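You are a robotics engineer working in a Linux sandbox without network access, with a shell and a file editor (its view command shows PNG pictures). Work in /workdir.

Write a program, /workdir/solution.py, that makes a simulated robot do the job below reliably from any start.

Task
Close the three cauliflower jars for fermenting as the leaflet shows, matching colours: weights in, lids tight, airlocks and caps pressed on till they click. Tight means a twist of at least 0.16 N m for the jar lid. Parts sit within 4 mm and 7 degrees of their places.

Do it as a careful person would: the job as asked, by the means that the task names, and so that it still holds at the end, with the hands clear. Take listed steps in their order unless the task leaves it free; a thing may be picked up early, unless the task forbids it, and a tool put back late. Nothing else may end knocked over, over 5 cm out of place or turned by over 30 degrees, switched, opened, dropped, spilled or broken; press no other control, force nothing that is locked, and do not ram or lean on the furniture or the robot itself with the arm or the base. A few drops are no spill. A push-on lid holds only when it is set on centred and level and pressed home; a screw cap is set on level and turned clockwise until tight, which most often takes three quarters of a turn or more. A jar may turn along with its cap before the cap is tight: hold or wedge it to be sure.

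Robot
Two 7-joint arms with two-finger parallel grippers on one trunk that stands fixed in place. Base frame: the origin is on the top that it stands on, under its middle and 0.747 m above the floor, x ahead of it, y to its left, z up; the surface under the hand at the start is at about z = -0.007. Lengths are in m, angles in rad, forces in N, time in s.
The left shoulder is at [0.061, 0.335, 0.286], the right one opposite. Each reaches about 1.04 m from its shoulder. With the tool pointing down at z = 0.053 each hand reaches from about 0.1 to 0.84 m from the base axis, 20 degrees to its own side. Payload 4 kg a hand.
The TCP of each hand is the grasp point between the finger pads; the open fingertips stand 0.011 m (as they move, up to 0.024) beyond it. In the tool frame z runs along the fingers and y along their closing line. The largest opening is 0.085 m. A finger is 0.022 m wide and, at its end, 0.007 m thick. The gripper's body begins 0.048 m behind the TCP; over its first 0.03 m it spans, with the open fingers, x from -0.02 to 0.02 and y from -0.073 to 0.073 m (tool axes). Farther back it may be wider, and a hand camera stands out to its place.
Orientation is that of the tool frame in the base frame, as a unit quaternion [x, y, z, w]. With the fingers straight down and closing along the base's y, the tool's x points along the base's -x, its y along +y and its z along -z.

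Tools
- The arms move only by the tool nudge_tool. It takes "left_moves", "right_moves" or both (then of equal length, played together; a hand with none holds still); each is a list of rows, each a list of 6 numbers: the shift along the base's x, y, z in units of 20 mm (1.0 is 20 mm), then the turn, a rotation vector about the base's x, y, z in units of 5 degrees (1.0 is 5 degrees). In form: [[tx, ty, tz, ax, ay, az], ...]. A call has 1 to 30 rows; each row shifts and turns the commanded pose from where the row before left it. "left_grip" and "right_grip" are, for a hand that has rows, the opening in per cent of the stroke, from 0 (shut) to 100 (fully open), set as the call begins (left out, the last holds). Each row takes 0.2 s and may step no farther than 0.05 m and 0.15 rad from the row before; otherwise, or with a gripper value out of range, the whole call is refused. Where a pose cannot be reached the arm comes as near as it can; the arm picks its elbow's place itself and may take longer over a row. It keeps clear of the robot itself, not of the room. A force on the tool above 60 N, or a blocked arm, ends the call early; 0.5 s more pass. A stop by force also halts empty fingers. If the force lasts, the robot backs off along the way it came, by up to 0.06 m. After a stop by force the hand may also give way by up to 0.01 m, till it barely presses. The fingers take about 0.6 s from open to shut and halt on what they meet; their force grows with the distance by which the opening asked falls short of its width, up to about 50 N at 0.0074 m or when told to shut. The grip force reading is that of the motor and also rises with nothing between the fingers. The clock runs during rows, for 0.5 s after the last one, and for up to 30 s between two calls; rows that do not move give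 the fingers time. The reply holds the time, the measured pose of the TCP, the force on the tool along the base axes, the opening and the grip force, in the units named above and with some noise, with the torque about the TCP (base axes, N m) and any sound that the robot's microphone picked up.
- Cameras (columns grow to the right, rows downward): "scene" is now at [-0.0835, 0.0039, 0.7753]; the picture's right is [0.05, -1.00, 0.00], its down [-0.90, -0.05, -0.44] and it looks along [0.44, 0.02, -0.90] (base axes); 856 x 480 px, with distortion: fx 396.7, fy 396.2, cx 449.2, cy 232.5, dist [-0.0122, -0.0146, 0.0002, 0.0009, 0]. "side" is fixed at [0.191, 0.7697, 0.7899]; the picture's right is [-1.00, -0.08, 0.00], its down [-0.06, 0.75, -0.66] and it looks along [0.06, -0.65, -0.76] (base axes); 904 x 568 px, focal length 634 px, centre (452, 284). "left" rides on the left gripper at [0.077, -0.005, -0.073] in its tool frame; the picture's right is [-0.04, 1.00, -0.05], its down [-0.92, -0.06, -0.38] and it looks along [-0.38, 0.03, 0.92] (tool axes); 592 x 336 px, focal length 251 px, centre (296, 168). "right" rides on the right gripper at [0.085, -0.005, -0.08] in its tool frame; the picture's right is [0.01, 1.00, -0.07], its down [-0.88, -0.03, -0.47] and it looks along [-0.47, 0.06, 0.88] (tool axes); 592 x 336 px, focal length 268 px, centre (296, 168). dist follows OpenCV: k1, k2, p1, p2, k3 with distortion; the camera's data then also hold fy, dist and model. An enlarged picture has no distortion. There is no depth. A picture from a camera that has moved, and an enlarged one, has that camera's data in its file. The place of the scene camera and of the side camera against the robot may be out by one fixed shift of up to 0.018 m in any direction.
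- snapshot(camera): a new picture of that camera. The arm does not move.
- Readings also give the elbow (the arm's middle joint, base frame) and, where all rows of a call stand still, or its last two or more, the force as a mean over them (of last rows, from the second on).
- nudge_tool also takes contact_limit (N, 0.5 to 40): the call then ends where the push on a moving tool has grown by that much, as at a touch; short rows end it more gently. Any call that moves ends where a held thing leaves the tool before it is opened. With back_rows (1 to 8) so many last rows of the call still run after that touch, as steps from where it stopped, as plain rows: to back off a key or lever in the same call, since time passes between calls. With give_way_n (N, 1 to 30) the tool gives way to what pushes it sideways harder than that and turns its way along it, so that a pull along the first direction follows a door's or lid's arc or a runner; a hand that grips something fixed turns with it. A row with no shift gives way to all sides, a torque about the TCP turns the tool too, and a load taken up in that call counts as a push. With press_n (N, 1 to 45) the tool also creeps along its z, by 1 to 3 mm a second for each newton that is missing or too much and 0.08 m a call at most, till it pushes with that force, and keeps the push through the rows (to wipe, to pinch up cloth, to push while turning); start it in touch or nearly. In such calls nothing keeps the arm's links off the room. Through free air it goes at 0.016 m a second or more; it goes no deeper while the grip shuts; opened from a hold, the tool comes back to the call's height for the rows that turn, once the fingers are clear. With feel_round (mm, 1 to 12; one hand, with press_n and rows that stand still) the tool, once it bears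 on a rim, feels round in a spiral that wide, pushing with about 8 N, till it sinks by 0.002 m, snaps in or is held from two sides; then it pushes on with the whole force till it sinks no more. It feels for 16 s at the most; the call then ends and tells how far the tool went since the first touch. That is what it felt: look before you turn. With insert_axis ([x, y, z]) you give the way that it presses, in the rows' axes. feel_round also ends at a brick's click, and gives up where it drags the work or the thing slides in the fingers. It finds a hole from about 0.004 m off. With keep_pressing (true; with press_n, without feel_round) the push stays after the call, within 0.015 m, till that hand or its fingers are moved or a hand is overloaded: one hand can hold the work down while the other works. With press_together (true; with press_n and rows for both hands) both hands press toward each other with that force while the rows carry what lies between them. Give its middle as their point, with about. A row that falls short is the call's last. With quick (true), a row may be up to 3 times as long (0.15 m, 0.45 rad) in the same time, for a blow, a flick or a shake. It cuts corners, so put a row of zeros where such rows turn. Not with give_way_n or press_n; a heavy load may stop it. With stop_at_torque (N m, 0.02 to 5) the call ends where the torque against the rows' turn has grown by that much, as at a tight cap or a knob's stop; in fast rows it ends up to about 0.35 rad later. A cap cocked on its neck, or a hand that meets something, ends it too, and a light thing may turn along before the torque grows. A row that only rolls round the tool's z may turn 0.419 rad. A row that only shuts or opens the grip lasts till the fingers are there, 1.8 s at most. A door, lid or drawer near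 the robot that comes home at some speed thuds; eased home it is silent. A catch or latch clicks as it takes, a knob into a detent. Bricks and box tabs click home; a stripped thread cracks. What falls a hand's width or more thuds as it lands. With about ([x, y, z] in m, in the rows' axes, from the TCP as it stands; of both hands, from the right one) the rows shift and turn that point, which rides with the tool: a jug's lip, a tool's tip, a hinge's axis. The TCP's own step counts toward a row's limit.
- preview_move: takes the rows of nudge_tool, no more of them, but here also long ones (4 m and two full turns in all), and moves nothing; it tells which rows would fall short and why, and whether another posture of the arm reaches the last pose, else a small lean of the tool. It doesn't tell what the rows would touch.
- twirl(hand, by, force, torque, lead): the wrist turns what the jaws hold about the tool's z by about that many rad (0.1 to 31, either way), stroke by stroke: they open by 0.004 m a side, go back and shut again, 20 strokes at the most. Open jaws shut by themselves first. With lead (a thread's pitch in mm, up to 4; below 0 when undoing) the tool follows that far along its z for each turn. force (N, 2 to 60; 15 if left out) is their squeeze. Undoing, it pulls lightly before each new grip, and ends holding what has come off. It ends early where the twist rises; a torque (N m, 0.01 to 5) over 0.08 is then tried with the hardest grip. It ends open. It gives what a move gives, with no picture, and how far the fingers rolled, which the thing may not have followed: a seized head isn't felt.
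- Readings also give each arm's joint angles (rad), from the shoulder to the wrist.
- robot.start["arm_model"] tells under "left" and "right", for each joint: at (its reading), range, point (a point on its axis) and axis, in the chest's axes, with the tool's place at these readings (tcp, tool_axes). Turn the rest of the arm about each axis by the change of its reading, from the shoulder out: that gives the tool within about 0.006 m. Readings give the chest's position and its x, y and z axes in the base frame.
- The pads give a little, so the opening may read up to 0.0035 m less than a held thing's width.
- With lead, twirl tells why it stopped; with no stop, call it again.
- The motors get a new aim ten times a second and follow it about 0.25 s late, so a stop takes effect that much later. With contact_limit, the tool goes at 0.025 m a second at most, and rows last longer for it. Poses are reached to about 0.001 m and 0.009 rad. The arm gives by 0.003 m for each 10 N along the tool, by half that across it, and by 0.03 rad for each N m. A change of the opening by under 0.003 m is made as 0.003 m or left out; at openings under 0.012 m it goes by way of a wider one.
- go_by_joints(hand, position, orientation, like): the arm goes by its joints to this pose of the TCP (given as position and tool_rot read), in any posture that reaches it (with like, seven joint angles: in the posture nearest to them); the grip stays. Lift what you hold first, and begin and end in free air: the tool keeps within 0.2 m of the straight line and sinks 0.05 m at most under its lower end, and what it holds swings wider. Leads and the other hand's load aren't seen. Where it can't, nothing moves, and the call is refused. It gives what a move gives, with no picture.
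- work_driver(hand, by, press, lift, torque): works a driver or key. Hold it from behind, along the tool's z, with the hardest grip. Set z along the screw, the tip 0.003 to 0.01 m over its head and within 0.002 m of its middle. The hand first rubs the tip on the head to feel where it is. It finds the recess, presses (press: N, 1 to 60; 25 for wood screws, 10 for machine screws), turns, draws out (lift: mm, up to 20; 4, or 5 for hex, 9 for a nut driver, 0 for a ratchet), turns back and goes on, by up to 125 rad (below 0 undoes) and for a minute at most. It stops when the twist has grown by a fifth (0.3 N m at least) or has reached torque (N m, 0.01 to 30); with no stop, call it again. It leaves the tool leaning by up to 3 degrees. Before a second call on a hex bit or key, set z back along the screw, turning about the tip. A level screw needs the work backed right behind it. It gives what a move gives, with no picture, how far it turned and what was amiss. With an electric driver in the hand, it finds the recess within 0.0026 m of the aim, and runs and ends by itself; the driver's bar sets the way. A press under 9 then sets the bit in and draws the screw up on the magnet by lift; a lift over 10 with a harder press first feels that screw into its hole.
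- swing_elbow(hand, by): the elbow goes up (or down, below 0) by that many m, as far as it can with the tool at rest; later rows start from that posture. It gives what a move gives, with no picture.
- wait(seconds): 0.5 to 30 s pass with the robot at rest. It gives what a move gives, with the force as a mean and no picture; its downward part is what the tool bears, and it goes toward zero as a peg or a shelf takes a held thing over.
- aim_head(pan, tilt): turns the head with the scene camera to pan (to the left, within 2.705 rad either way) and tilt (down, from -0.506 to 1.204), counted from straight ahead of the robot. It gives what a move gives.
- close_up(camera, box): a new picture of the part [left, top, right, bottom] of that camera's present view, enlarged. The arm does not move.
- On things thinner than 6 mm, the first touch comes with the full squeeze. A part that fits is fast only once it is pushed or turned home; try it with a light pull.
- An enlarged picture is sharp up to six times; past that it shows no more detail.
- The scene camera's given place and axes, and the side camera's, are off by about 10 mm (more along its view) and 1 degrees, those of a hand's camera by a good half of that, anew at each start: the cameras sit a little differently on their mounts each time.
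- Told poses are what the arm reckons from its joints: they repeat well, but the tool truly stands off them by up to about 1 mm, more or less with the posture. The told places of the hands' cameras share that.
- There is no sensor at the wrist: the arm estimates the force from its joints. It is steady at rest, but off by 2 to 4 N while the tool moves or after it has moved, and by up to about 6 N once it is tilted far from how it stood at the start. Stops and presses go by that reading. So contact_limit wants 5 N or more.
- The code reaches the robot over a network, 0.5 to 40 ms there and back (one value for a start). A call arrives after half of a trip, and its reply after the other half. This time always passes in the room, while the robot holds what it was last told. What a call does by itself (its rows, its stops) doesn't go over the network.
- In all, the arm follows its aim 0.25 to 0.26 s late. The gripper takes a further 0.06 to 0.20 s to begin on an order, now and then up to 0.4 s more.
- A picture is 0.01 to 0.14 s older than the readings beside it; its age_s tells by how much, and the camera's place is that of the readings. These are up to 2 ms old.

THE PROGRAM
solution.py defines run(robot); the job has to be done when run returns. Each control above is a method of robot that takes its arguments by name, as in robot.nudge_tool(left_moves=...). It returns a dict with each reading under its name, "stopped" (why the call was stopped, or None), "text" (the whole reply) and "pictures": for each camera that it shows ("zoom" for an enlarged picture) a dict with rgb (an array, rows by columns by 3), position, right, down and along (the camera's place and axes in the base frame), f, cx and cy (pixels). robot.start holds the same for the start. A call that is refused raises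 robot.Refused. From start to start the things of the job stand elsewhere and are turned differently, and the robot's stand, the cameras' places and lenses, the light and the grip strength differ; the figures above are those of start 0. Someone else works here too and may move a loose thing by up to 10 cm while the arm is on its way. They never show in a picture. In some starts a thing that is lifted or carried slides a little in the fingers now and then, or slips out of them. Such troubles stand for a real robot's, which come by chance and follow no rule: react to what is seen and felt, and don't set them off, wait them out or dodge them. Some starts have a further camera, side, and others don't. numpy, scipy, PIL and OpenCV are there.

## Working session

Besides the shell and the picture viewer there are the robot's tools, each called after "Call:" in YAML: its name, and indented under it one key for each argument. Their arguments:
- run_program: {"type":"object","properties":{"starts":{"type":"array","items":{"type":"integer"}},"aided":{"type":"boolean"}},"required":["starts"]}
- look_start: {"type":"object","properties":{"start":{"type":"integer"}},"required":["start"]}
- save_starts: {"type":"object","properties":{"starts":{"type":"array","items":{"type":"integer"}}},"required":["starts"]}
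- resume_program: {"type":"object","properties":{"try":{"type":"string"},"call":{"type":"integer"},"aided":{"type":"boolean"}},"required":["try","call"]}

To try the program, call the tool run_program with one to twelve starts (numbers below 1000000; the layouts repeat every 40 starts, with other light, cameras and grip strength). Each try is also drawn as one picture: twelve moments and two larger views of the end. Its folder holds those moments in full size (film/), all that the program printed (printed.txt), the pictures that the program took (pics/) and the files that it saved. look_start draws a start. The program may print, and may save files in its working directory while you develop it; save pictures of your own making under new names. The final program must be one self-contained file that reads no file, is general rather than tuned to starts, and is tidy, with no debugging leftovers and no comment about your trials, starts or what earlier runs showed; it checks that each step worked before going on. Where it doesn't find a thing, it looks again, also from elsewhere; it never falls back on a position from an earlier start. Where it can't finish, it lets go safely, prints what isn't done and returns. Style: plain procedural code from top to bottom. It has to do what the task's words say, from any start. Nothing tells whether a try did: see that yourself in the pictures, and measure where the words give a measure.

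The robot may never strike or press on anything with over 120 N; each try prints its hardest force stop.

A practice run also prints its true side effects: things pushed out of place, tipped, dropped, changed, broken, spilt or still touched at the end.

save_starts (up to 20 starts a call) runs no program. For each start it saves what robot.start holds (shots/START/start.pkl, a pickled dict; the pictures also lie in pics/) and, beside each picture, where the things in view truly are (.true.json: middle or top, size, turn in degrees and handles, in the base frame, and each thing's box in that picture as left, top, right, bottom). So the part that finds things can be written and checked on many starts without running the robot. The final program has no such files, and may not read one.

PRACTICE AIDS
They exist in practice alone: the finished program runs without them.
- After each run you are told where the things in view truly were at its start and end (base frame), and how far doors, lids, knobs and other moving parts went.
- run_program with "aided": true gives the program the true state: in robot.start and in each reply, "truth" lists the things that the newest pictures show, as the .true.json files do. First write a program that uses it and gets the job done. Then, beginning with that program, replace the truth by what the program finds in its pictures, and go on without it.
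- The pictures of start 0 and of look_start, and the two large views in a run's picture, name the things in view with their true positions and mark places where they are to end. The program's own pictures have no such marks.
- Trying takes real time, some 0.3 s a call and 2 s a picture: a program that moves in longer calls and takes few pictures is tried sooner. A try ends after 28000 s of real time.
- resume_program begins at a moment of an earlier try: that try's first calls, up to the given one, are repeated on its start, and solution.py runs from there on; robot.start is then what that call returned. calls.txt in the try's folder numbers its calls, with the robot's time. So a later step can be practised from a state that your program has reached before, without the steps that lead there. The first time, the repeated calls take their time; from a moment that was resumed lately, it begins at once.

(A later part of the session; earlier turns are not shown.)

```bash
cd /workdir && cat src/60_plan.py src/70_handle.py
```

```text
# ---------------------------------------------------------------- choosing how to hold a part

# How wide each part is between the pads, and how far over its foot the pads end.
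GRIP = {"jar": (0.058, 0.055), "weight": (0.015, 0.0105), "lid": (0.055, 0.004),
        "airlock": (0.031, 0.044), "cap": (0.038, 0.003)}
# How wide it is where a hand takes it when it doesn't stand upright, and how far over its foot that may be.
WAIST = {"jar": (0.058, (0.03, 0.018, 0.055, 0.068)), "weight": (0.038, (0.003,)), "lid": (0.055, (0.007,)),
         "airlock": (0.031, (0.029, 0.036, 0.044, 0.054, 0.066)), "cap": (0.038, (0.004,))}
HOPELESS = 20  # the cost from which a grasp isn't tried


def make_grasp(position, axes, width, cost, way):
    """A pose of the TCP at a part. Its way is "upright" (ready to fit), "across" (to hand over) or "to move"."""
    return {"pos": position, "axes": axes, "width": width, "cost": cost, "way": way}


def upright_grasps(thing, leans=np.arange(0, 0.9, 0.12)):
    """Grasps from the part's top, with the tool leaning by these angles about its closing line."""
    width, height = GRIP[thing["kind"]]
    axis, count = thing["axes"][:, 2], 4 if thing["kind"] == "jar" else 24
    for turn, lean, side in itertools.product(np.arange(count) * 2 * np.pi / count, leans, (1, -1)):
        if lean > 0 or side > 0:
            toward = thing["axes"] @ level(turn)
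            axes = frame(-np.cos(lean) * axis - np.sin(lean) * toward, side * toward)
            lowest = point_on(thing, height) + (0.011 - 0.012 * np.sin(lean)) * toward
            position = lowest - axes @ [0.011 * side, 0, fingertip(width)]
            askew = thing["kind"] in ("weight", "lid", "cap") and (lean > 0.3 or slant(axis) > 0.08)
            yield make_grasp(position, axes, width, 2 * lean + askew, "to move" if askew else "upright")


def waist_grasps(thing):
    """Grasps from above across a part in any pose. Those that leave its top free are good for handing it over."""
    (width, heights), axis = WAIST[thing["kind"]], thing["axes"][:, 2]
    first, count = (thing["axes"], 4) if thing["kind"] == "jar" else (frame(axis, UP + 1e-6), 24)
    for across in (first @ level(2 * np.pi * k / count) for k in range(count)):
        if abs(across[2]) > 0.51:
            continue
        for along, lean in itertools.product(heights, (0, 0.2, -0.2, 0.4, -0.4, 0.7, -0.7)):
            down = -rot(lean * across) @ frame(across, UP)[:, 0]
            axes = frame(down, np.cross(across, down))
            free_top = along < 0.05 and down @ axis > 5 * width - 0.38  # a wide part needs more room for the other hand
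            cost = 2 * abs(across[2]) + 2 * abs(lean) + 30 * abs(along - heights[0]) + 0.3 * (axes[:, 0] @ axis > 0)
            if free_top or down @ axis < -0.6 or len(heights) > 1:
                position = point_on(thing, along) + (0.006 - fingertip(width)) * down
                yield make_grasp(position, axes, width, cost + 3 * (not free_top), "across" if free_top else "to move")


def end_grasps(thing):
    """Grasps of a lying airlock by its ends, good only to move it from where it is hemmed in."""
    axis = thing["axes"][:, 2]
    for side, roll in itertools.product((1, -1), (0, 0.25, -0.25, 0.5, -0.5)):
        down = -rot(roll * axis) @ frame(axis, UP)[:, 0]
        aside = np.cross(axis, down)
        for low, high in itertools.product((0, 0.008, -0.008), (0.006, -0.006, 0.016, -0.016)):
            foot, top = thing["pos"] + low * aside, point_on(thing, 0.069) + high * aside
            position = (foot + top) / 2 + (0.006 - fingertip(0.07)) * down
            cost = 3 + 2 * abs(roll) + 50 * (abs(low) + abs(high - low))
            yield make_grasp(position, frame(down, side * np.cross(top - foot, down)), 0.07, cost, "to move")


def grasps_of(thing):
    tilt = slant(thing["axes"][:, 2])
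    if tilt < 0.8:
        yield from upright_grasps(thing)
    elif tilt < 2.3 and thing["kind"] == "airlock":
        yield from end_grasps(thing)
    yield from waist_grasps(thing)


def crowding(hand, position, axes, widths, things):
    """The cost of the hand's nearness, at these openings, to the things, the table and the robot."""
    points = position + np.vstack([hand_dots(round(width, 3)) for width in widths]) @ axes.T
    solids = solids_of(things) + state["leaflet"] + placed(HAND_BODY + fingers(WIDE), *parking(OTHER[hand]))
    solids += placed([tube(0.055, -0.29, 0.05)], shoulder(hand), np.eye(3))
    solids = [solid for solid in solids if norm((solid[0] - position)[:2]) < norm(solid[2]) + 0.3]
    floor = min(points[:, 2].min() - state["table"], distance_to(solids_of(state["boards"]), points).min())
    gap = min(distance_to(solids, points).min(), 10 * floor - 0.01 if floor > 0.001 else floor - 0.001)
    # The room is known to be free only as far out as things stand on the table.
    limit = np.min([thing["pos"][1] for thing in state["boards"] + things_of("press")] + [-0.3]) - 0.09
    beyond = max(limit - points[:, 1].min(), points[:, 0].max() - 0.61)
    return (np.interp(gap, [-0.002, 0, 0.002, 0.004, 0.012], [HOPELESS, 10, 3, 1, 0])
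            + np.interp(beyond, [0, 0.06, 0.12], [0, 2.5, HOPELESS]))


def strain(hand, position, axes):
    """The cost of that pose for the arm."""
    postures = [posture(hand, position + rise * UP, axes) for rise in (-0.003, 0.1)]
    if not all(in_range(joints) for joints in postures):
        return 1000
    roll = postures[0][6]
    return slant(-axes[:, 2]) + 0.05 * abs(roll) + 0.05 * abs(roll - state["now"][hand + "_joint angles"][6])


def lookout(thing, grasp):
    """Where the TCP waits over a grasp while the camera checks the part."""
    top = outline(thing)[:, 2].max()
    lowest = (grasp["pos"] + hand_dots(grasp["width"]) @ grasp["axes"].T)[:, 2].min()
    return grasp["pos"] + (max(top + 0.015, state["table"] + 0.05) - lowest) * UP


def choose_grasp(hand, thing, grasps, things):
    """The grasp that is easiest, clearest of the things and unlike those that have failed."""
    options = []
    for grasp in grasps:
        failed = sum(3 * abs(grasp["axes"][:, 1] @ axes[:, 1]) ** 8 * np.exp(-norm(grasp["pos"] - at) / 0.015)
                     for at, axes in state["failed"])
        cost = grasp["cost"] + strain(hand, grasp["pos"], grasp["axes"]) + failed
        options += [{**grasp, "open": min(grasp["width"] + gap, WIDE), "cost": cost + extra}
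                    for gap, extra in ((0.016, 0), (0.008, 0.5))]
    best = {"cost": HOPELESS}
    for grasp in sorted(options, key=lambda grasp: grasp["cost"]):
        if grasp["cost"] >= best["cost"]:
            break
        grasp["cost"] += crowding(hand, grasp["pos"], grasp["axes"], (grasp["width"], grasp["open"]), things)
        if grasp["cost"] < best["cost"]:
            eye = eye_of(hand, lookout(thing, grasp), grasp["axes"])
            grasp["cost"] += 4 * hidden(edges(thing, eye)[0], eye, solids_of(things), 0.0).mean()
            best = min(best, grasp, key=lambda grasp: grasp["cost"])
    return best


def in_the_way(hand, thing, cost):
    """The loose parts that keep the hand from a grasp of the thing at much less than that cost."""
    grasp = choose_grasp(hand, thing, grasps_of(thing), standing(*loose_parts()))
    if grasp["cost"] > cost - 8:
        return []
    points = bulk(hand, grasp["pos"], grasp["axes"], grasp["open"])
    return [other for other in loose_parts()
            if other is not thing and distance_to(solids_of([other]), points).min() < 0.004]


def beside(colour):
    """The things that are not part of the jar of that colour."""
    return [thing for thing in standing() if thing.get("jar") != colour]


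def tool_for(thing, goal):
    """The pose of the TCP that brings the held thing to the goal's pose."""
    axes = goal["axes"] @ thing["hold"][1].T
    return goal["pos"] - axes @ thing["hold"][0], axes


def choose_turn(hand, thing, goal, things):
    """The goal, turned about its axis as suits the arm and leaves room among the things for the hand."""
    def cost(goal):
        position, axes = tool_for(thing, goal)
        return strain(hand, position, axes) + crowding(hand, position, axes, (opening(hand) + 0.012,), things)

    count = 4 if thing["kind"] == "jar" else 16
    return min(({**goal, "axes": goal["axes"] @ rot(2 * np.pi * k / count * UP)} for k in range(count)), key=cost)


def taking(thing, across):
    """The pose of the TCP that takes a part in the air from its top, with the camera on that side."""
    width, height = GRIP[thing["kind"]]
    return point_on(thing, height + fingertip(width)), frame(-thing["axes"][:, 2], across)


def choose_meeting(thing):
    """The pose in which a hand holds out its part to the other, and the side of it for the other's camera."""
    giver, taker, own_z = thing["hand"], OTHER[thing["hand"]], thing["hold"][1][2]
    axis = rot([SIDE[giver] * slant(-own_z) / 2, 0, 0]) @ UP
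    foot = [0.36, 0.03 * SIDE[giver], 0.35] - GRIP[thing["kind"]][1] * axis
    options = []
    for turn, side in itertools.product(np.arange(8) * np.pi / 4, (1, -1)):
        goal = make_thing(thing["kind"], foot, frame(axis, -UP) @ rot((turn - heading(own_z)) * UP))
        give = tool_for(thing, goal)
        take = taking(goal, side * give[1][:, 1])
        cost = 3 * strain(giver, *give) + strain(taker, *take) - 0.5 * give[1][2, 0] - take[1][0, 0]
        options.append((cost, give, side))
    return min(options, key=lambda option: option[0])[1:]


# ---------------------------------------------------------------- handling a part

TOUCH = 7  # the force that counts as a touch
EMPTY = 0.006  # the opening under which the fingers hold nothing


def view_of(hand, thing):
    return look(hand, middle_of(thing), 0.06 + length_of(thing["kind"]))


def take_hold(hand, thing):
    """Note how the thing lies in the hand."""
    position, axes = pose(hand)
    thing.update(hand=hand, hold=((thing["pos"] - position) @ axes, axes.T @ thing["axes"]))


def check_hold(thing):
    """See whether the thing has slid in the fingers, and how it lies in them now."""
    hand = thing["hand"]
    position, axes = pose(hand)
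    thing.update(carried(hand, position, axes)[0])
    if opening(hand) < EMPTY:
        raise Trouble("it has slipped out of the fingers")
    views, pads = [view_of(hand, thing)], position + 0.015 * axes[:, 2]
    firm, loose = slack([0.001, 0.0007, 0.001], 0.005, axes), slack([0.004, 0.0007, 0.004], [0.01, 0.12, 0.01], axes)
    fits = [refine(thing, views, [], 0.6 * firm, FINE),
            refine(search(thing, views, [], pads, firm, 3), views, [], firm, FINE)]
    for drop, turn in itertools.product((0, 0.008), (0, 0.25, -0.25)):
        guess = shifted(thing, pads, np.r_[0, 0, -drop, turn * axes[:, 1]])
        fits.append(refine(search(guess, views, [], pads, loose, 5), views, [], loose, FINE))
    # One picture tells distance poorly, so a pose far from the last one has to match clearly better.
    changes = [norm(fit["pos"] - thing["pos"]) + 0.03 * norm(fit["axes"][:, 2] - thing["axes"][:, 2]) for fit in fits]
    fit = fits[np.argmax([fit["match"] - 0.15 * np.tanh(change / 0.0025) for fit, change in zip(fits, changes)])]
    if fit["match"] < ENOUGH[thing["kind"]]:
        raise Trouble("it lies askew in the fingers")
    thing.update(fit)
    take_hold(hand, thing)


def close_on(hand, thing, grasp):
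    """Go by the lookout into the grasp, which moves with the part as the camera now sees it, and shut the fingers."""
    if grasp["cost"] >= HOPELESS:
        raise Trouble("there is no room for the fingers")
    travel(hand, lookout(thing, grasp), grasp["axes"], grasp["open"])
    spread = slack([0.003, 0.003, 0], [0, 0, 0.1 * (slant(thing["axes"][:, 2]) > 0.6 or thing["kind"] == "jar")])
    position, axes, expected = grasp["pos"], grasp["axes"], middle_of(thing)
    for _ in range(4):
        fit = check(thing, [view_of(hand, thing)], solids_of(standing(thing)), spread)
        if norm(middle_of(fit) - expected) > 0.008:
            raise Trouble("it has been moved")
        turn, moved = fit["axes"] @ thing["axes"].T, norm(middle_of(fit) - middle_of(thing)) > 0.0025
        position, axes = fit["pos"] + turn @ (position - thing["pos"]), turn @ axes
        thing.update(fit)
        reach(hand, np.r_[position[:2], pose(hand)[0][2]], axes, within=0.001)
        if not moved:
            break
    if move(hand, position, axes, pace=0.004, contact_limit=TOUCH):
        if pose(hand)[0][2] > position[2] + 0.003:
            state["failed"].append((position, axes))
            raise Trouble("a finger has met something")
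        position = pose(hand)[0] + 0.002 * UP
    reach(hand, position, axes, within=0.0008)
    set_grip(hand, 0)
    if abs(opening(hand) - grasp["width"]) > 0.004:
        state["failed"].append((position, axes))
        set_grip(hand, grasp["open"])
        raise Trouble("the fingers have missed it")


def pick(thing, make_room=True):
    """Pick up a loose part, if need be after moving others out of the way; give the way in which it is held."""
    hand = hand_for(thing["pos"])
    grasp = choose_grasp(hand, thing, grasps_of(thing), standing(thing))
    if make_room and (others := in_the_way(hand, thing, grasp["cost"])):
        for other in others:
            pick(other, False)
            put_aside(other)
        return pick(thing, False)
    close_on(hand, thing, grasp)
    take_hold(hand, thing)
    return grasp["way"]


def let_go(thing, gap=0.012, back=None):
    """Open the fingers by that gap and draw the hand back, straight up unless told otherwise."""
    hand = thing["hand"]
    position, axes = pose(hand)
    thing.update(carried(hand, position, axes)[0], hand=None)
    set_grip(hand, opening(hand) + gap)
    reach(hand, position + (0.03 * UP if back is None else back), axes)


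def free_spots(hand, near):
    """Points on the table and the boards where there is room to set a part down, the best first, with their costs."""
    spots = np.dstack([PLAN, np.full(CELLS, state["table"] + BOARD / 2)])[::8, ::8].reshape(-1, 3)
    spots = spots[(np.abs(spots[:, 0] - 0.32) < 0.16) & (np.abs(spots[:, 1] - 0.17 * SIDE[hand]) < 0.21)]
    room = distance_to(solids_of(standing()) + state["leaflet"], spots + 0.01 * UP)
    ring = np.array([0.045 * level(k * np.pi / 6) for k in range(12)])
    on_board = (distance_to(solids_of(state["boards"]), spots[:, None] + ring) < 0).mean(1)
    cramped = np.maximum(0.26 - norm((spots - shoulder(hand))[:, :2]), 0)
    costs = 2 * norm(spots - near) + 100 * np.maximum(0.065 - room, 0) + 3 * (on_board % 1 > 0) + 20 * cramped
    spots[:, 2] = state["table"] + BOARD * np.ceil(on_board)
    return [(spots[k], costs[k]) for k in np.argsort(costs)[:40]]


def put_aside(thing):
    """Set the held thing down on a flat and free spot, on the side that suits the way it is held."""
    hand = thing["hand"]
    thing.update(carried(hand, *pose(hand))[0])
    axes = rot(swing(pose(hand)[1][:, 2], -UP)) @ thing["axes"]
    on_end = abs(axes[2, 2]) > 0.6
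    axes = rot(swing(axes[:, 2], unit(axes[:, 2] * (UP if on_end else 1 - UP)))) @ axes
    spots, widths, options = free_spots(hand, thing["pos"]), (opening(hand) + 0.012,), []
    for turn in (0, 0.8, -0.8, 1.6, -1.6):
        rest = make_thing(thing["kind"], np.zeros(3), rot(turn * UP) @ axes)
        rest["pos"] -= np.r_[outline(rest)[:, :2].mean(0), outline(rest)[:, 2].min()]
        offset, tool = tool_for(thing, rest)
        for spot, cost in spots:
            cost += strain(hand, spot + offset, tool) + crowding(hand, spot + offset, tool, widths, standing())
            options.append((cost, spot + offset, tool, spot[2] + rest["pos"][2]))
    cost, position, tool, height = min(options, key=lambda option: option[0])
    if cost >= 2 * HOPELESS:
        raise Trouble("there is no room to set it down")
    travel(hand, position + 0.025 * UP, tool)
    move(hand, position - 0.015 * UP, tool, pace=0.002, contact_limit=TOUCH)
    let_go(thing)
    if on_end:
        thing["pos"][2] = height


def hand_over(thing):
    """Pass a part that is held by its waist to the other hand, which takes it from its top."""
    giver, taker, (width, height) = thing["hand"], OTHER[thing["hand"]], GRIP[thing["kind"]]
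    meeting, side = choose_meeting(thing)
    travel(giver, *meeting)
    check_hold(thing)
    position, axes = taking(thing, side * meeting[1][:, 1])
    travel(taker, position - 0.14 * axes[:, 2], axes, width + 0.014)
    short = (length_of(thing["kind"]) - height + 0.015) * axes[:, 2]
    reach(taker, position - short, axes)
    try:
        check_hold(thing)
        position = taking(thing, axes[:, 0])[0]
        reach(taker, position - short, axes, within=0.0006)
        if move(taker, position, axes, pace=0.004, contact_limit=TOUCH):
            raise Trouble("the other hand can't get round it")
        set_grip(taker, 0)
        if abs(opening(taker) - width) > 0.004:
            raise Trouble("the other hand has missed it")
    except Trouble:
        set_grip(taker, width + 0.014)
        reach(taker, position - 0.14 * axes[:, 2], axes)
        raise
    let_go(thing, back=-0.08 * pose(giver)[1][:, 2])
    position, axes = pose(taker)
    thing.update(pos=position + (height + fingertip(width)) * axes[:, 2], axes=axes * [1, -1, -1])
    take_hold(taker, thing)
    park(giver)
```

```bash
cd /workdir && cat src/80_job.py; cat dev/trace.py dev/off.py dev/dig.py build.sh
```

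```text
# ---------------------------------------------------------------- the job

GOES_ON = {"weight": "jar", "lid": "jar", "airlock": "lid", "cap": "airlock"}


def aim(thing, colour, goal):
    """The goal for the held part, as the hand's camera sees what it goes on."""
    hand, kind = thing["hand"], thing["kind"]
    base = on_jar(GOES_ON[kind], colour) if kind in GOES_ON else things_of("holder")[0]
    views = [look(hand, goal["pos"] + FIT[kind][1] * UP, 0.2 if kind == "jar" else 0.09)]
    others = solids_of(standing(base) + carried(hand, *pose(hand)))
    base.update(check(base, views, others, slack([0.002, 0.002, 0], [0, 0, 0.02] if kind == "jar" else 0.003)))
    if kind == "jar":
        rest = seat(kind, colour)
        turn = wrap(heading(rest["axes"][:, 0]) - heading(goal["axes"][:, 0]), np.pi / 2)
        return {**goal, "pos": rest["pos"], "axes": rot(turn * UP) @ goal["axes"]}
    return {**goal, "pos": np.r_[point_on(base, length_of(base["kind"]))[:2], goal["pos"][2]]}


def set_on(thing, colour):
    """Bring the held part to its place and lower it till it rests there."""
    hand, kind = thing["hand"], thing["kind"]
    proud, depth = FIT[kind]
    goal = seat(kind, colour)
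    goal["pos"] += proud * UP
    goal = choose_turn(hand, thing, goal, beside(colour))
    for attempt, (x, y) in enumerate([(0, 0), (0, 0), (1, 0), (-1, 0), (0, 1), (0, -1)]):
        position, axes = tool_for(thing, goal)
        ahead = unit(axes[:, 0] * [1, 1, 0])
        (reach if attempt else travel)(hand, position + (depth + 0.04) * UP - 0.03 * ahead, axes)
        check_hold(thing)
        goal = aim(thing, colour, goal)
        position, axes = tool_for(thing, goal)
        position += 0.002 * (x * ahead + y * np.cross(UP, ahead))
        reach(hand, position + (depth + 0.008) * UP, axes, within=0.0005)
        deepest = position - (0.003 if kind == "weight" else 0.012) * UP
        touched = move(hand, deepest, axes, pace=0.002, contact_limit=TOUCH)
        if opening(hand) < EMPTY:
            raise Trouble("it has slipped out of the fingers")
        if pose(hand)[0][2] - position[2] < 0.5 * depth:
            if kind == "weight":  # fingers that open inside the neck would jam there
                reach(hand, position, axes, within=0.001)
            elif not touched:
                raise Trouble("nothing bears it")
            thing["jar"] = colour
            return
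        reach(hand, position + (depth + 0.02) * UP, axes)
    raise Trouble("it doesn't go in")


def press(hand):
    """Press down, harder each time, till there is a click."""
    for force in (22, 33, 45, 45):
        nudge(hand, [STILL] * 8, press_n=force)
        if state["clicked"]:
            return
    raise Trouble("there was no click")


def grip_in_place(hand, thing):
    """Grip a part that sits on its jar from straight above."""
    close_on(hand, thing, choose_grasp(hand, thing, upright_grasps(thing, (0,)), beside(thing["jar"])))


def tighten(hand, lid):
    """Screw the lid down; if it jams before it has made most of a turn, undo it again."""
    grip_in_place(hand, lid)
    rolled = 0.0
    for _ in range(3):
        text = call("twirl", hand=hand, by=14, force=30, torque=0.35, lead=4)["text"]
        rolled += sum(map(float, re.findall(r"rolled: (-?\d+\.?\d*)", text)))
        if "torque asked" in text:
            break
    else:
        raise Trouble("it doesn't get tight")
    if rolled < 4:
        call("twirl", hand=hand, by=-14, force=45, lead=-4)
        set_grip(hand, GRIP["lid"][0] + 0.012)
        raise Trouble("it has jammed before it was down")


def press_cap(hand, cap):
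    """Press on the middle of the cap with the shut fingertips."""
    hover(hand, point_on(cap, 0.07))
    set_grip(hand, 0)
    cap.update(check(cap, [view_of(hand, cap)], [], slack([0.002, 0.002, 0], 0)))
    position, axes = point_on(cap, length_of("cap") + fingertip(0)), frame(-UP, pose(hand)[1][:, 0])
    reach(hand, position + 0.012 * UP, axes, within=0.001)
    move(hand, position - 0.006 * UP, axes, pace=0.002, contact_limit=TOUCH)
    if pose(hand)[0][2] > position[2] + 0.003:
        raise Trouble("it sits askew")
    press(hand)
    move(hand, position + 0.03 * UP, axes)


def fetch(thing):
    """Take up a part so that a hand holds it from its top."""
    for _ in range(3):
        way = pick(thing)
        if way == "across":
            hand_over(thing)
        if way != "to move":
            return
        put_aside(thing)
    raise Trouble("it can't be held as it has to be")


def fit_part(thing, colour):
    """Put a part in its place for the jar of that colour, and make it fast."""
    if not thing.get("jar"):
        fetch(thing)
        state["clicked"] = False
        set_on(thing, colour)
    kind, hand, home = thing["kind"], thing.get("hand") or hand_for(thing["pos"]), seat(thing["kind"], colour)
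    if kind == "airlock":
        if not thing.get("hand"):
            grip_in_place(hand, thing)
            take_hold(hand, thing)
        press(hand)
    if thing.get("hand"):
        let_go(thing)
    thing.update(pos=np.r_[thing["pos"][:2], home["pos"][2] + FIT[kind][0]], axes=home["axes"])
    if kind == "weight" and not weight_in(hand, on_jar("jar", colour)):
        raise Trouble("it doesn't lie in the jar")
    if kind == "lid":
        tighten(hand, thing)
    if kind == "cap":
        press_cap(hand, thing)
    thing["pos"][2] = home["pos"][2]


def free_hands():
    """Set down whatever the hands hold, and forget the place of what has slipped out of them."""
    for thing in [thing for thing in state["things"] if thing.get("hand")]:
        hand = thing["hand"]
        thing.update(carried(hand, *pose(hand))[0])
        if opening(hand) < EMPTY:
            forget(thing)
        elif thing.get("jar"):
            let_go(thing)
        else:
            park(OTHER[hand])
            put_aside(thing)


def part_for(kind, colour):
    """The known part of that kind for the jar of that colour, if any."""
    loose = [thing for thing in loose_parts() if thing["kind"] == kind and thing["colour"] in (colour, None)]
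    return on_jar(kind, colour) or next(iter(loose), None)


def do_step(kind, colour):
    """Fit one part, looking for it anew after each trouble; tell whether it has worked."""
    thing, state["clicked"] = None, False
    for _ in range(5):
        try:
            if thing:
                free_hands()
                forget(thing)
                if thing.get("jar"):
                    look_closely(thing)
            if missing(kind) and (thing or not part_for(kind, colour)):
                take_stock(kind, (thing or seat(kind, colour))["pos"])
            if not (thing := part_for(kind, colour)):
                print(f"{colour} {kind}: it isn't to be found.")
                return False
            fit_part(thing, colour)
            return True
        except Trouble as trouble:
            print(f"{colour} {kind}: {trouble}.")
    free_hands()
    return False


def stand_clear():
    """Leave both hands empty and out of the way, as far as that can be done."""
    try:
        free_hands()
    except Trouble as trouble:
        print(f"A part is still in the hand: {trouble}.")
    for hand in SIDE:
        try:
            park(hand)
        except Trouble as trouble:
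            print(f"The {hand} hand is not drawn back: {trouble}.")


def run(robot):
    begin(robot)
    undone = {colour: list(STEPS) for colour in COLOURS}
    try:
        survey_table()
        for kind, colour in itertools.product(STEPS, COLOURS):
            if undone[colour][0] == kind and do_step(kind, colour):
                undone[colour].remove(kind)
    except Trouble as trouble:
        print(f"Stopped: {trouble}.")
    stand_clear()
    for colour, steps in undone.items():
        print(f"The {colour} jar", f"is not done; it lacks: {', '.join(steps)}." if steps else "is closed.")


# ======== development harness ========
import sys as _sys, os as _os, pickle as _pickle, time as _time, traceback as _tb
np.set_printoptions(precision=1, suppress=True, linewidth=220)
cv2.setNumThreads(1)
_D = {'all': open('all.txt', 'w', buffering=1), 'n': 0, 'k': 0, 'truth': [], 'out': None}
def _log(*a): print('%4d %6.1f' % (_D['n'], state['now']['time']), *a, file=_D['out'])
def _kind(t):
    n = t['name']
    return 'holder' if 'holder' in n else 'lid' if 'lid' in n else 'cap' if 'cap' in n else 'weight' if 'weight' in n else 'airlock' if n == 'airlock' else 'jar' if 'jar' in n else n
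def _err(t):
    c = [x for x in _D['truth'] if _kind(x) == t['kind']]
    s = 'm%.2f t%.0f' % (t.get('match', 0), np.degrees(slant(t['axes'][:, 2])))
    if not c: return s + ' at %s' % (middle_of(t) * 1000).round()
    x = min(c, key=lambda x: norm(x['centre'] - middle_of(t)))
    return s + '/%d e%s' % (x['tilt'], (middle_of(t) - x['centre']) * 1000)
def _save(tag, **k):
    _D['k'] += 1
    if 'views' in k: k['views'] = [{**{a: b for a, b in v.items() if a not in ('tones', 'field', 'worth', 'rgb')}, 'png': cv2.imencode('.png', v['rgb'])[1]} for v in k['views']]
    _pickle.dump({**k, 'truth': _D['truth'], 'state': {a: b for a, b in state.items() if a not in ('robot', 'now')}}, open('v%04d_%s.pkl' % (_D['n'], tag), 'wb'))
def _wrap(name):
    def deco(f):
        g = globals()[name]; globals()[name] = lambda *a, **k: f(g, *a, **k)
    return deco
@_wrap('call')
def _(g, name, **k):
    _D['n'] += 1
    try: r = g(name, **k)
    except Exception as e: _log('REFUSED', name, e); raise
    if name == 'close_up': _D['truth'] = r.get('truth') or []
    extra = [l[:200] for l in r['text'].split('\n') if not l.startswith(('left_', 'right_', 'chest', 'head', 'time', 'left joints', 'right joints', 'truth', 'stops so', 'hardest press', 'stopped:', 'stopped in'))]
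    h = k.get('hand') or ('left' if 'left_moves' in k else 'right')
    if name != 'close_up':
        m = np.sum(k.get(h + '_moves', [STILL]), 0) * [20, 20, 20, 5, 5, 5]
        print(_D['n'], '%.1f' % r['time'], name[:5], h, m, {a: b for a, b in k.items() if a.endswith(('grip', 'limit', '_n'))}, '->', np.array(r[h + '_position']) * 1000, 'F', np.array(r[h + '_force']), 'w', r[h + '_gripper_width'], 'j3', r[h + '_joint angles'][2], r['stopped'] or '', file=_D['all'])
    if r['stopped'] and 'as much as was asked' in r['stopped'] and not extra: return r
    if name != 'close_up' and (r['stopped'] or 'heard' in r['text'] or name == 'twirl' or 'press_n' in k):
        _log('     ', name, h, k.get('press_n', ''), np.array(r[h + '_position']) * 1000, 'F', np.array(r[h + '_force']), 'w', r[h + '_gripper_width'], r['stopped'] or '', *[e.replace('the force on the tool changed by as much as was asked', 'touch') for e in extra])
    return r
@_wrap('look')
def _(g, *a, **k):
    _D['view'] = g(*a, **k); return _D['view']
@_wrap('check')
def _(g, thing, views, others, spread, *a):
    f = None
    try:
        f = g(thing, views, others, spread, *a); _log('   check', thing['kind'], 'd', (middle_of(f) - middle_of(thing)) * 1000, _err(f)); return f
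    except Trouble: _log('   check FAILED', thing['kind'], _err(thing)); raise
    finally: _save('check', views=views, thing=thing, fit=f, others=others, spread=spread)
@_wrap('check_hold')
def _(g, thing, *a):
    h = thing['hold']; before = carried(thing['hand'], *pose(thing['hand']))[0]
    try: return g(thing, *a)
    finally:
        _log('   hold', thing['kind'], 'd', (thing['hold'][0] - h[0]) * 1000, np.degrees(rotvec(thing['hold'][1] @ h[1].T)), _err(thing), 'w', opening(thing['hand']))
        _save('hold', views=[_D['view']], thing=before, fit=thing, others=[], pose=pose(thing['hand']))
@_wrap('close_on')
def _(g, hand, thing, r):
    if 'pos' in r: _log('   grasp', thing['kind'], hand, r['way'], 'at', (r['pos'] * 1000).round(), 'lean %.0f open %.3f cost %.1f' % (np.degrees(slant(-r['axes'][:, 2])), r['open'], r['cost']))
    return g(hand, thing, r)
def _merge(views): _D['truth'] = list({(t['name'], tuple(t['centre'])): t for v in views for t in v.get('truth', [])}.values())
@_wrap('find_all')
def _(g, views):
    try: g(views)
    finally: _merge(views); _save('survey', views=views)
    _log('   found', *['%s %s %s;' % (t['kind'], t['colour'], _err(t)) for t in loose_parts() if t['match'] < ENOUGH[t['kind']] + 0.04], 'missing', [(k, missing(k)) for k in STEPS if missing(k)])
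@_wrap('find_again')
def _(g, kind, guesses, views, tried):
    _merge(views); _save('wide', views=views, kind=kind); _log('   again', kind, len(views), len(guesses))
    g(kind, guesses, views, tried)
@_wrap('fit_anyhow')
def _(g, guess, views, others):
    f = g(guess, views, others); _merge(views)
    _log('   near', f['kind'], (middle_of(f) * 1000).round(), 'guess m%.2f' % guess.get('match', 0), _err(f)); _save('near', views=views, thing=guess, fit=f, target={'centre': middle_of(f)}); return f
@_wrap('weight_in')
def _(g, hand, jar):
    r = g(hand, jar); _save('in', views=[_D['view']], thing=jar, result=r)
    if not r: _log('   no weight in', jar['colour'])
    return r
@_wrap('make_view')
def _(g, *a): return {**g(*a), 'truth': _D['truth']}
@_wrap('fit_part')
def _(g, thing, colour, *a):
    kind = thing['kind']
    _log('PART', kind, colour, 'cpu %.0f' % _time.process_time()); _save('part')
    try: return g(thing, colour, *a)
    except Trouble as e: _log('TROUBLE', kind, colour, e, [f.name for f in _tb.extract_tb(e.__traceback__) if f.name not in ('_', '<lambda>')]); raise
@_wrap('run')
def _(g, robot):
    _D['out'] = open('out.txt', 'w', buffering=1)
    g(robot); _log('END cpu %.0f' % _time.process_time())
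def _restore(robot, path):
    state.clear(); state.update(_pickle.load(open(path,'rb'))['state']); state.update(robot=robot, now=robot.start)
    _D['out'] = open('out.txt', 'w', buffering=1)
import sys, glob, pickle, time, os, numpy as np
sys.path.insert(0,'/workdir/dev')
from view import sheet
np.set_printoptions(precision=4, suppress=True, linewidth=200)
for f in sorted(glob.glob('/workdir/src/[0-8]*.py')): exec(compile(open(f).read(),f,'exec'))
def load(d, force=False):
    L=pickle.load(open(d+'/log.pkl','rb'))
    state.clear(); state['mount']={h:np.zeros(6) for h in SIDE}
    V=[make_view(p,p['cam'],p['tcp'],p['tool'],p.get('width',0.085)) for p in L if p['cam'] in SIDE]
    for v,p in zip(V,[p for p in L if p['cam'] in SIDE]): v['tag']=p['tag']; v['truth']=p.get('truth')
    if os.path.exists(d+'/cal.pkl') and not force:
        state['mount'],cloud=pickle.load(open(d+'/cal.pkl','rb'))
        for v in V: correct(v)
    else:
        cloud=calibrate([v for v in V if v['tag'] in ('ring','down','cal')][:22]); pickle.dump((state['mount'],cloud),open(d+'/cal.pkl','wb'))
        for v in V: correct(v)
    T={}
    for p in L:
        for t in (p.get('truth0') or [])+(p.get('truth') or []): T[(t['name'],tuple(t['centre']))]=t
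    return V,cloud,list(T.values())
def ortho(v,c,ex,ey,w,h,res):
    a,b=np.meshgrid((np.arange(int(w/res))-int(w/res)//2)*res,-(np.arange(int(h/res))-int(h/res)//2)*res)
    X=np.array(c)+a[...,None]*np.array(ex)+b[...,None]*np.array(ey)
    uv=project(v,X); im=sample(v['rgb'],uv); im[~inside(v,uv,0)]=0
    return im
def grid(im,res,g=0.01):
    h,w=im.shape[:2]; a,b=np.meshgrid((np.arange(w)-w//2)*res,(np.arange(h)-h//2)*res); im=im.copy()
    m=(np.abs((a+g/2)%g-g/2)<res/2)|(np.abs((b+g/2)%g-g/2)<res/2); im[m]=im[m]*0.7+np.array([0,0,70]); m=(np.abs(a)<res/2)|(np.abs(b)<res/2); im[m]=(0,255,255); return im
RUNS=sorted(glob.glob('/workdir/runs/01[01]_start*'),key=lambda d:int(d.split('start')[1]))
def draw(v,things,others=(),scale=1,crop=None,size=None):
    im=v['rgb']; off=np.zeros(2)
    if crop is not None:
        c=project(v,np.array(crop)); h=size*v['f']/((np.array(crop)-v['o'])@v['R'][:,2])/2; scale=225/h; off=c-h
        im=cv2.warpAffine(im,np.array([[scale,0,-off[0]*scale],[0,scale,-off[1]*scale]]),(450,450),flags=cv2.INTER_CUBIC)
    else: im=cv2.warpAffine(im,np.array([[scale,0,0],[0,scale,0.]]),(int(im.shape[1]*scale),int(im.shape[0]*scale)),flags=cv2.INTER_CUBIC)
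    for t in things:
        P,_=edges(t,v['o'],list(others)+v['cover'])
        for q in (project(v,P)-off)*scale:
            if np.abs(q).max()<1e4: cv2.circle(im,(int(q[0]*8),int(q[1]*8)),7,(0,255,255),-1,cv2.LINE_AA,3)
    return im
def kind_of(t):
    n=t['name']
    return 'holder' if 'holder' in n else 'lid' if 'lid' in n else 'cap' if 'cap' in n else 'weight' if 'weight' in n else 'airlock' if n=='airlock' else 'jar' if 'jar' in n else n
def rec(path):
    d=pickle.load(open(path,'rb')); state.clear(); state.update(d['state'])
    for v in d.get('views',[]):
        v['rgb']=cv2.imdecode(v['png'],1); t=1.5*np.log(cv2.GaussianBlur(v['rgb'].astype(np.float32),(0,0),0.8)/180+1/3); v['tones']=t-0.5*t.mean(2,keepdims=True)
    return d
import sys,glob,re,numpy as np
M={}
for d in sorted(glob.glob('/workdir/runs/%s*'%sys.argv[1]),key=lambda d:int(d.split('start')[1])):
    print('==',d[14:]); part=''; tw=[]; sn=[]
    for l in open(d+'/out.txt'):
        l=re.sub(r' +',' ',l.rstrip()); show=False
        if ' PART ' in l: part=' '.join(l.split()[3:5]); continue
        m=re.search(r'(check|hold) (\w+) d \[(.*?)\](?: \[(.*?)\])? m([\d.-]+) t(\d+)(?:/(\d+) e\[(.*?)\])?',l)
        if m:
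            f=lambda s:np.array((s or '0 0 0').split(),float)
            M.setdefault(m[1]+' '+m[2],[]).append((float(m[5]),np.linalg.norm(f(m[8])[:2])))
            show=np.linalg.norm(f(m[8])[:2])>2 or abs(f(m[8])[2])>2.5 or (m[7] and abs(int(m[6])-int(m[7]))>4) or np.linalg.norm(f(m[3]))>3.5 or np.linalg.norm(f(m[4]))>4
        elif 'twirl' in l and 'torque asked' in l: tw.append(round(float(re.search(r'rolled: (\S+)',l)[1]),1))
        elif re.search(r'nudge_tool \w+ \d\d \[',l) and 'stopped' not in l:
            if 'snap' in l: sn.append(int(l.split()[4]))
        elif ' grasp ' in l: show='to move' in l or float(re.search(r'cost (\S+)',l)[1])>3
        elif ' found ' in l: show=not l.endswith('missing []') and 'found 12 ' not in l
        else: show=True
        if show and not (len(sys.argv)>2 and re.search(sys.argv[2],part+l)): print(' ',part,l[:210])
    print('  twirl',tw,'snap',sn)
for k,v in sorted(M.items()):
    v=np.array(v); print(k,len(v),'match',np.sort(v[:,0])[[0,min(1,len(v)-1),min(2,len(v)-1),len(v)//2]],'err',np.sort(v[:,1])[[len(v)//2,-min(2,len(v)),-1]].round(1))
#!/bin/sh
# build.sh [dev]: joins the sources into solution.py
cd /workdir
if [ "$1" = dev ]; then cat src/[0-9]*.py dev/trace.py $2 > solution.py; else cat src/[0-9]*.py > solution.py; fi
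python3 -c "exec(open('solution.py').read())" && wc -l solution.py
```

```bash
cd /workdir && python3 dev/dig.py 025 'REFUSED|again|to move.*cost [1234]\.' | cut -c1-200
```

```text
== 025_start20
  jar yellow  82 192.2 nudge_tool left [256.6 335.4 170.7] F [ 0.6 -0.6 -1.2] w 0.0052 stopped in row 5 (left hand): the held thing left the tool; the commanded pose is now the measured one
  jar yellow  82 192.2 TROUBLE jar yellow stopped in row 5 (left hand): the held thing left the tool; the commanded pose is now the measured one ['fit_part', 'set_on', 'travel', 'reach']
  jar yellow  106 241.2 near jar [257. 341. 55.] guess m0.66 m0.71 t0/0 e[ 0.3 0.4 -0.4]
  airlock yellow  302 681.7 check airlock d [-11.1 -3.6 0. ] m0.82 t90/90 e[-0.6 0.4 0.4]
  airlock yellow  302 681.7 TROUBLE airlock yellow it has been moved ['fit_part', 'fetch', 'pick', 'close_on']
  airlock yellow  327 726.9 near airlock [362. -77. 16.] guess m0.53 m0.67 t88/90 e[-0.4 0.8 1. ]
  cap purple  450 925.4 check airlock d [-1.7 -3.7 0. ] m0.85 t0/0 e[-0.4 -0.1 -0.3]
  cap red  487 979.5 END cpu 57
  twirl [8.9, 9.3, 9.1] snap [33, 33, 45, 22, 22, 22]
== 025_start23
  weight purple  156 297.0 nudge_tool right [ 229.1 -141.6 179.9] F [ 1.7 -0.7 0.2] w 0.0 stopped in row 7 (right hand): the held thing left the tool; the commanded pose is now the measured one
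  weight purple  156 297.0 TROUBLE weight purple stopped in row 7 (right hand): the held thing left the tool; the commanded pose is now the measured one ['fit_part', 'set_on', 'travel', 'reach']
  weight purple  180 346.7 near weight [ 237. -140. 14.] guess m0.86 m0.81 t0/0 e[-1.7 -0.5 -0.5]
  lid red  299 608.6 hold lid d [ 1.4 0. -6.1] [-0.1 0.3 -1. ] m0.89 t1/0 e[-0.5 0.1 2.2] w 0.0556
  airlock red  394 798.4 hold airlock d [ 0.1 -0. 0.2] [-0. -0. 0.1] m0.74 t45/45 e[-1. -1.9 0.2] w 0.0308
  airlock red  398 804.3 hold airlock d [-0. 0. 0.] [-0. -0. 0.] m0.74 t45/45 e[-1.1 -1.9 0.9] w 0.0308
  cap purple  446 875.1 check FAILED cap m0.87 t0/0 e[-2.2 0.5 -0. ]
  cap purple  446 875.1 TROUBLE cap purple the cap isn't where it should be ['fit_part', 'fetch', 'pick', 'close_on', 'check']
  cap purple  471 926.1 near cap [ 226. -247. 11.] guess m0.92 m0.67 t0/0 e[-2.6 -0.1 -0. ]
  cap purple  474 939.8 check FAILED cap m0.67 t0/0 e[-2.6 -0.1 -0. ]
  cap purple  474 939.8 TROUBLE cap purple the cap isn't where it should be ['fit_part', 'fetch', 'pick', 'close_on', 'check']
  cap purple  499 991.0 near cap [ 227. -247. 11.] guess m0.93 m0.64 t0/0 e[-2.5 0. -0. ]
  cap red  571 1215.4 hold cap d [ 1.8 -0.6 -2.8] [ 0.2 -0.1 -0. ] m0.89 t0/0 e[0.5 1. 2.8] w 0.0384
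  cap red  572 1215.4 check airlock d [-3.3 1.3 0. ] m0.79 t0/0 e[-1.2 -0.1 -0.5]
  cap red  586 1235.2 END cpu 138
  twirl [9.2, 9.0, 9.1] snap [33, 22, 33, 22, 33]
== 025_start24
    75 157.8 found missing [('cap', ['yellow'])]
    99 241.8 near cap [312. -37. 49.] guess m0.64 m0.35 t93/0 e[150.1 88.6 43.9]
    136 361.1 near cap [241. 122. 31.] guess m0.62 m0.54 t82/0 e[ 79.3 247.9 26.3]
    160 414.0 near cap [167. 453. 11.] guess m0.80 m0.76 t5/0 e[-1.3 0.3 -1.6]
  jar yellow  171 438.1 check FAILED holder m0.85 t0/0 e[ 0.1 -0. -1.1]
  jar yellow  171 438.1 TROUBLE jar yellow the holder isn't where it should be ['fit_part', 'set_on', 'aim', 'check']
  jar yellow  202 498.9 near jar [164. 85. 53.] guess m0.56 m0.64 t0/0 e[ 1.3 -0.2 -1.2]
  lid red  409 887.3 check jar d [-5.4 0.3 0. ] m0.59 t0/0 e[-0.7 -0.2 -1.2]
  airlock yellow  461 1017.6 check lid d [ 3. -1.9 0. ] m0.85 t0/0 e[ 0.6 -0.6 -0.6]
  airlock red  525 1138.0 check FAILED airlock m0.60 t90/90 e[ 6.6 22.8 0.1]
  airlock red  525 1138.0 TROUBLE airlock red the airlock isn't where it should be ['fit_part', 'fetch', 'pick', 'close_on', 'check']
  airlock red  550 1183.7 near airlock [ 319. -323. 22.] guess m0.44 m0.62 t89/90 e[-0.2 0.1 0.4]
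  cap yellow  590 1258.0 check cap d [1.1 0.1 0. ] m0.81 t5/0 e[-0.2 0.4 -1.6]
  cap purple  647 1354.5 check airlock d [-3.3 1.7 0. ] m0.84 t0/0 e[-0.2 0. -1.1]
  cap red  685 1414.0 END cpu 136
  twirl [9.1, 9.1, 9.4] snap [22, 33, 22, 22, 22, 22]
== 025_start65
  weight purple  162 296.2 hold weight d [0.4 0.1 0.3] [ 0. -0. 0.] m0.61 t0/0 e[ 1.5 -1.5 -1.2] w 0.0149
  airlock purple  301 644.7 grasp airlock right to move at [ 442. -293. 41.] lean 0 open 0.047 cost 5.7
  airlock red  388 804.0 hold airlock d [0.7 0.1 1.1] [-0. -0.2 0.1] m0.81 t0/0 e[ 0.1 -0.5 -2.7] w 0.0305
  cap yellow  411 835.6 check airlock d [-3.1 2.1 0. ] m0.78 t0/0 e[ 1. -0.9 -1.8]
  cap red  467 906.2 check airlock d [-2.4 3.6 0. ] m0.87 t0/0 e[ 0.3 -1.1 -1.8]
  cap red  482 925.0 END cpu 39
  twirl [9.3, 9.4, 9.2] snap [45, 33, 45, 22, 22, 22]
== 025_start66
  jar red  122 253.5 hold jar d [-0.4 -0.4 5.5] [0.1 0.1 0.6] m0.70 t0/0 e[ 0.4 -0.4 0. ] w 0.058
  weight yellow  140 280.3 hold weight d [ 0.6 -0.5 4.3] [-0.4 -0. -0.6] m0.79 t1/0 e[ 0.6 -0.1 -0.7] w 0.0144
  cap purple  418 826.8 check airlock d [-3. 2.1 -0. ] m0.88 t0/0 e[ 0.6 -0.1 -0.2]
  cap red  442 859.3 check airlock d [-2. -3. -0.] m0.77 t0/0 e[ 0.5 0.5 -0.2]
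  cap red  458 881.1 END cpu 37
  twirl [9.3, 9.5, 9.5] snap [33, 33, 33, 33, 33, 33]
== 025_start105
  jar red  128 257.4 hold jar d [ 0.5 -0.3 5.3] [-0.1 0.6 -0.1] m0.66 t1/1 e[ 0.5 -0.7 -0.2] w 0.058
  airlock yellow  281 594.4 check airlock d [-0.2 -0.5 0. ] m0.62 t89/90 e[-1.8 -0.9 1.1]
  airlock purple  316 655.9 grasp airlock right to move at [ 442. -292. 43.] lean 0 open 0.047 cost 5.7
  airlock purple  332 688.2 check FAILED airlock m0.54 t90/90 e[-89.1 12.4 2.4]
  airlock purple  332 688.2 TROUBLE airlock purple the airlock isn't where it should be ['fit_part', 'fetch', 'pick', 'close_on', 'check']
  airlock purple  357 734.6 near airlock [ 225. -376. 23.] guess m0.50 m0.59 t90/90 e[-1.5 0.4 -0.3]
  airlock red  408 831.0 check airlock d [-1.5 -0.4 0. ] m0.79 t90/90 e[-1.8 0.9 1. ]
  cap red  525 995.1 END cpu 52
  twirl [9.3, 9.3, 9.2] snap [33, 33, 33, 33, 33, 22]
== 025_start126
  jar yellow  85 198.0 hold jar d [ 0.2 0. -0.2] [-0. 0. 0.] m0.53 t0/0 e[ 2.2 -0.9 1.7] w 0.058
  jar red  116 245.3 nudge_tool left [359. 322.7 226.3] F [ 0.7 -0.5 0.3] w 0.0 stopped in row 7 (left hand): the held thing left the tool; the commanded pose is now the measured one
  jar red  116 245.3 TROUBLE jar red stopped in row 7 (left hand): the held thing left the tool; the commanded pose is now the measured one ['fit_part', 'set_on', 'travel', 'reach']
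  jar red  140 311.2 near jar [268. 315. 42.] guess m0.65 m0.63 t90/90 e[ 1.8 0.6 -0.9]
  jar red  144 327.2 TROUBLE jar red a finger has met something ['fit_part', 'fetch', 'pick', 'close_on']
  jar red  169 393.8 near jar [268. 315. 42.] guess m0.48 m0.63 t90/90 e[ 1.5 0.8 -1. ]
  jar red  177 416.4 nudge_tool left [304.3 315.5 165.1] F [ 1.1 0.7 -0.3] w 0.0 stopped in row 6 (left hand): the held thing left the tool; the commanded pose is now the measured one
  jar red  177 416.4 TROUBLE jar red stopped in row 6 (left hand): the held thing left the tool; the commanded pose is now the measured one ['fit_part', 'fetch', 'hand_over', 'travel', 'reach']
  jar red  202 483.5 near jar [288. 322. 42.] guess m0.63 m0.63 t90/90 e[ 1.1 0.5 -1.3]
  jar red  206 498.7 TROUBLE jar red a finger has met something ['fit_part', 'fetch', 'pick', 'close_on']
  jar red  231 564.1 near jar [288. 323. 42.] guess m0.44 m0.63 t90/90 e[ 1.5 0.9 -1.1]
  jar red  231 564.1 grasp jar left across at [323. 333. 54.] lean 23 open 0.074 cost 3.2
  jar red  235 579.6 TROUBLE jar red a finger has met something ['fit_part', 'fetch', 'pick', 'close_on']
  cap yellow  476 1139.0 near cap [265. 364. 14.] guess m0.75 m0.76 t0/0 e[ 0.8 1.1 -0. ]
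  cap purple  476 1139.0 grasp jar left across at [328. 335. 53.] lean 32 open 0.074 cost 5.9
  cap purple  479 1154.7 check jar d [-1.1 3.6 0. ] m0.58 t90/90 e[ 0.9 1. -0.1]
  cap purple  482 1158.5 TROUBLE cap purple a finger has met something ['fit_part', 'fetch', 'pick', 'pick', 'close_on']
  cap purple  507 1207.4 near cap [265. 364. 14.] guess m0.88 m0.81 t0/0 e[ 1.5 1.3 -0. ]
  cap purple  507 1207.4 grasp jar left across at [310. 332. 54.] lean 23 open 0.074 cost 6.0
  cap purple  512 1222.3 TROUBLE cap purple a finger has met something ['fit_part', 'fetch', 'pick', 'pick', 'close_on']
  cap purple  537 1269.8 near cap [264. 365. 14.] guess m0.88 m0.83 t0/0 e[ 1.4 1.6 -0. ]
  cap purple  537 1269.8 grasp jar left to move at [276. 314. 54.] lean 23 open 0.074 cost 6.9
  cap purple  560 1321.7 check airlock d [0.3 5.5 0. ] m0.91 t0/0 e[ 0.8 0. -0.5]
  cap purple  573 1341.4 END cpu 218
  twirl [9.3, 9.4] snap [22, 33, 22, 22]
== 025_start135
  jar red  118 235.9 check jar d [ 1.4 -0.2 0. ] m0.60 t9/11 e[ 3.1 -0.1 0.7]
  jar red  128 251.8 hold jar d [-4.5 0. 1.5] [-0.3 -2.5 -0.9] m0.58 t2/2 e[-0.3 -0.3 -0.9] w 0.0581
  lid purple  247 458.9 check lid d [-0.3 -0.5 0. ] m0.81 t0/0 e[-2. -0.8 0.3]
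  airlock yellow  315 661.5 check airlock d [-0.1 -0.9 0. ] m0.64 t90/90 e[-2. -0.4 -0.4]
  airlock yellow  325 679.0 hold airlock d [ 0. -0. -0.] [ 0. -0. -0.] m0.74 t45/45 e[-1.4 -1.5 -0.1] w 0.0305
  airlock purple  354 737.9 hold airlock d [-0.1 0.4 -0.2] [ 0. -0. 0.] m0.77 t46/45 e[-1.7 -1.7 -0.1] w 0.0307
  airlock purple  358 744.0 hold airlock d [-0. 0.2 0. ] [-0.2 -0.2 -0. ] m0.77 t45/45 e[-1.8 -1.8 -0.2] w 0.0307
  cap red  508 988.6 END cpu 40
  twirl [9.1, 9.2, 9.3] snap [33, 33, 33, 22, 22, 22]
check airlock 56 match [0.54 0.56 0.6  0.75] err [0.8 2.  2. ]
check cap 50 match [0.58 0.6  0.62 0.8 ] err [0.9 1.9 1.9]
check holder 23 match [0.84 0.88 0.89 0.93] err [0.7 1.2 1.3]
check jar 103 match [0.57 0.58 0.58 0.71] err [0.9 2.  3.1]
check lid 69 match [0.6  0.62 0.62 0.85] err [0.8 2.  2.2]
check weight 29 match [0.63 0.65 0.67 0.78] err [0.8 1.6 1.8]
hold airlock 63 match [0.56 0.68 0.69 0.77] err [0.6 2.4 2.5]
hold cap 22 match [0.83 0.84 0.84 0.89] err [0.9 1.3 1.5]
hold jar 24 match [0.53 0.57 0.58 0.66] err [0.9 1.8 2.4]
hold lid 23 match [0.82 0.83 0.84 0.87] err [0.6 1.5 1.8]
hold weight 23 match [0.53 0.55 0.56 0.64] err [0.8 1.9 2.1]
```

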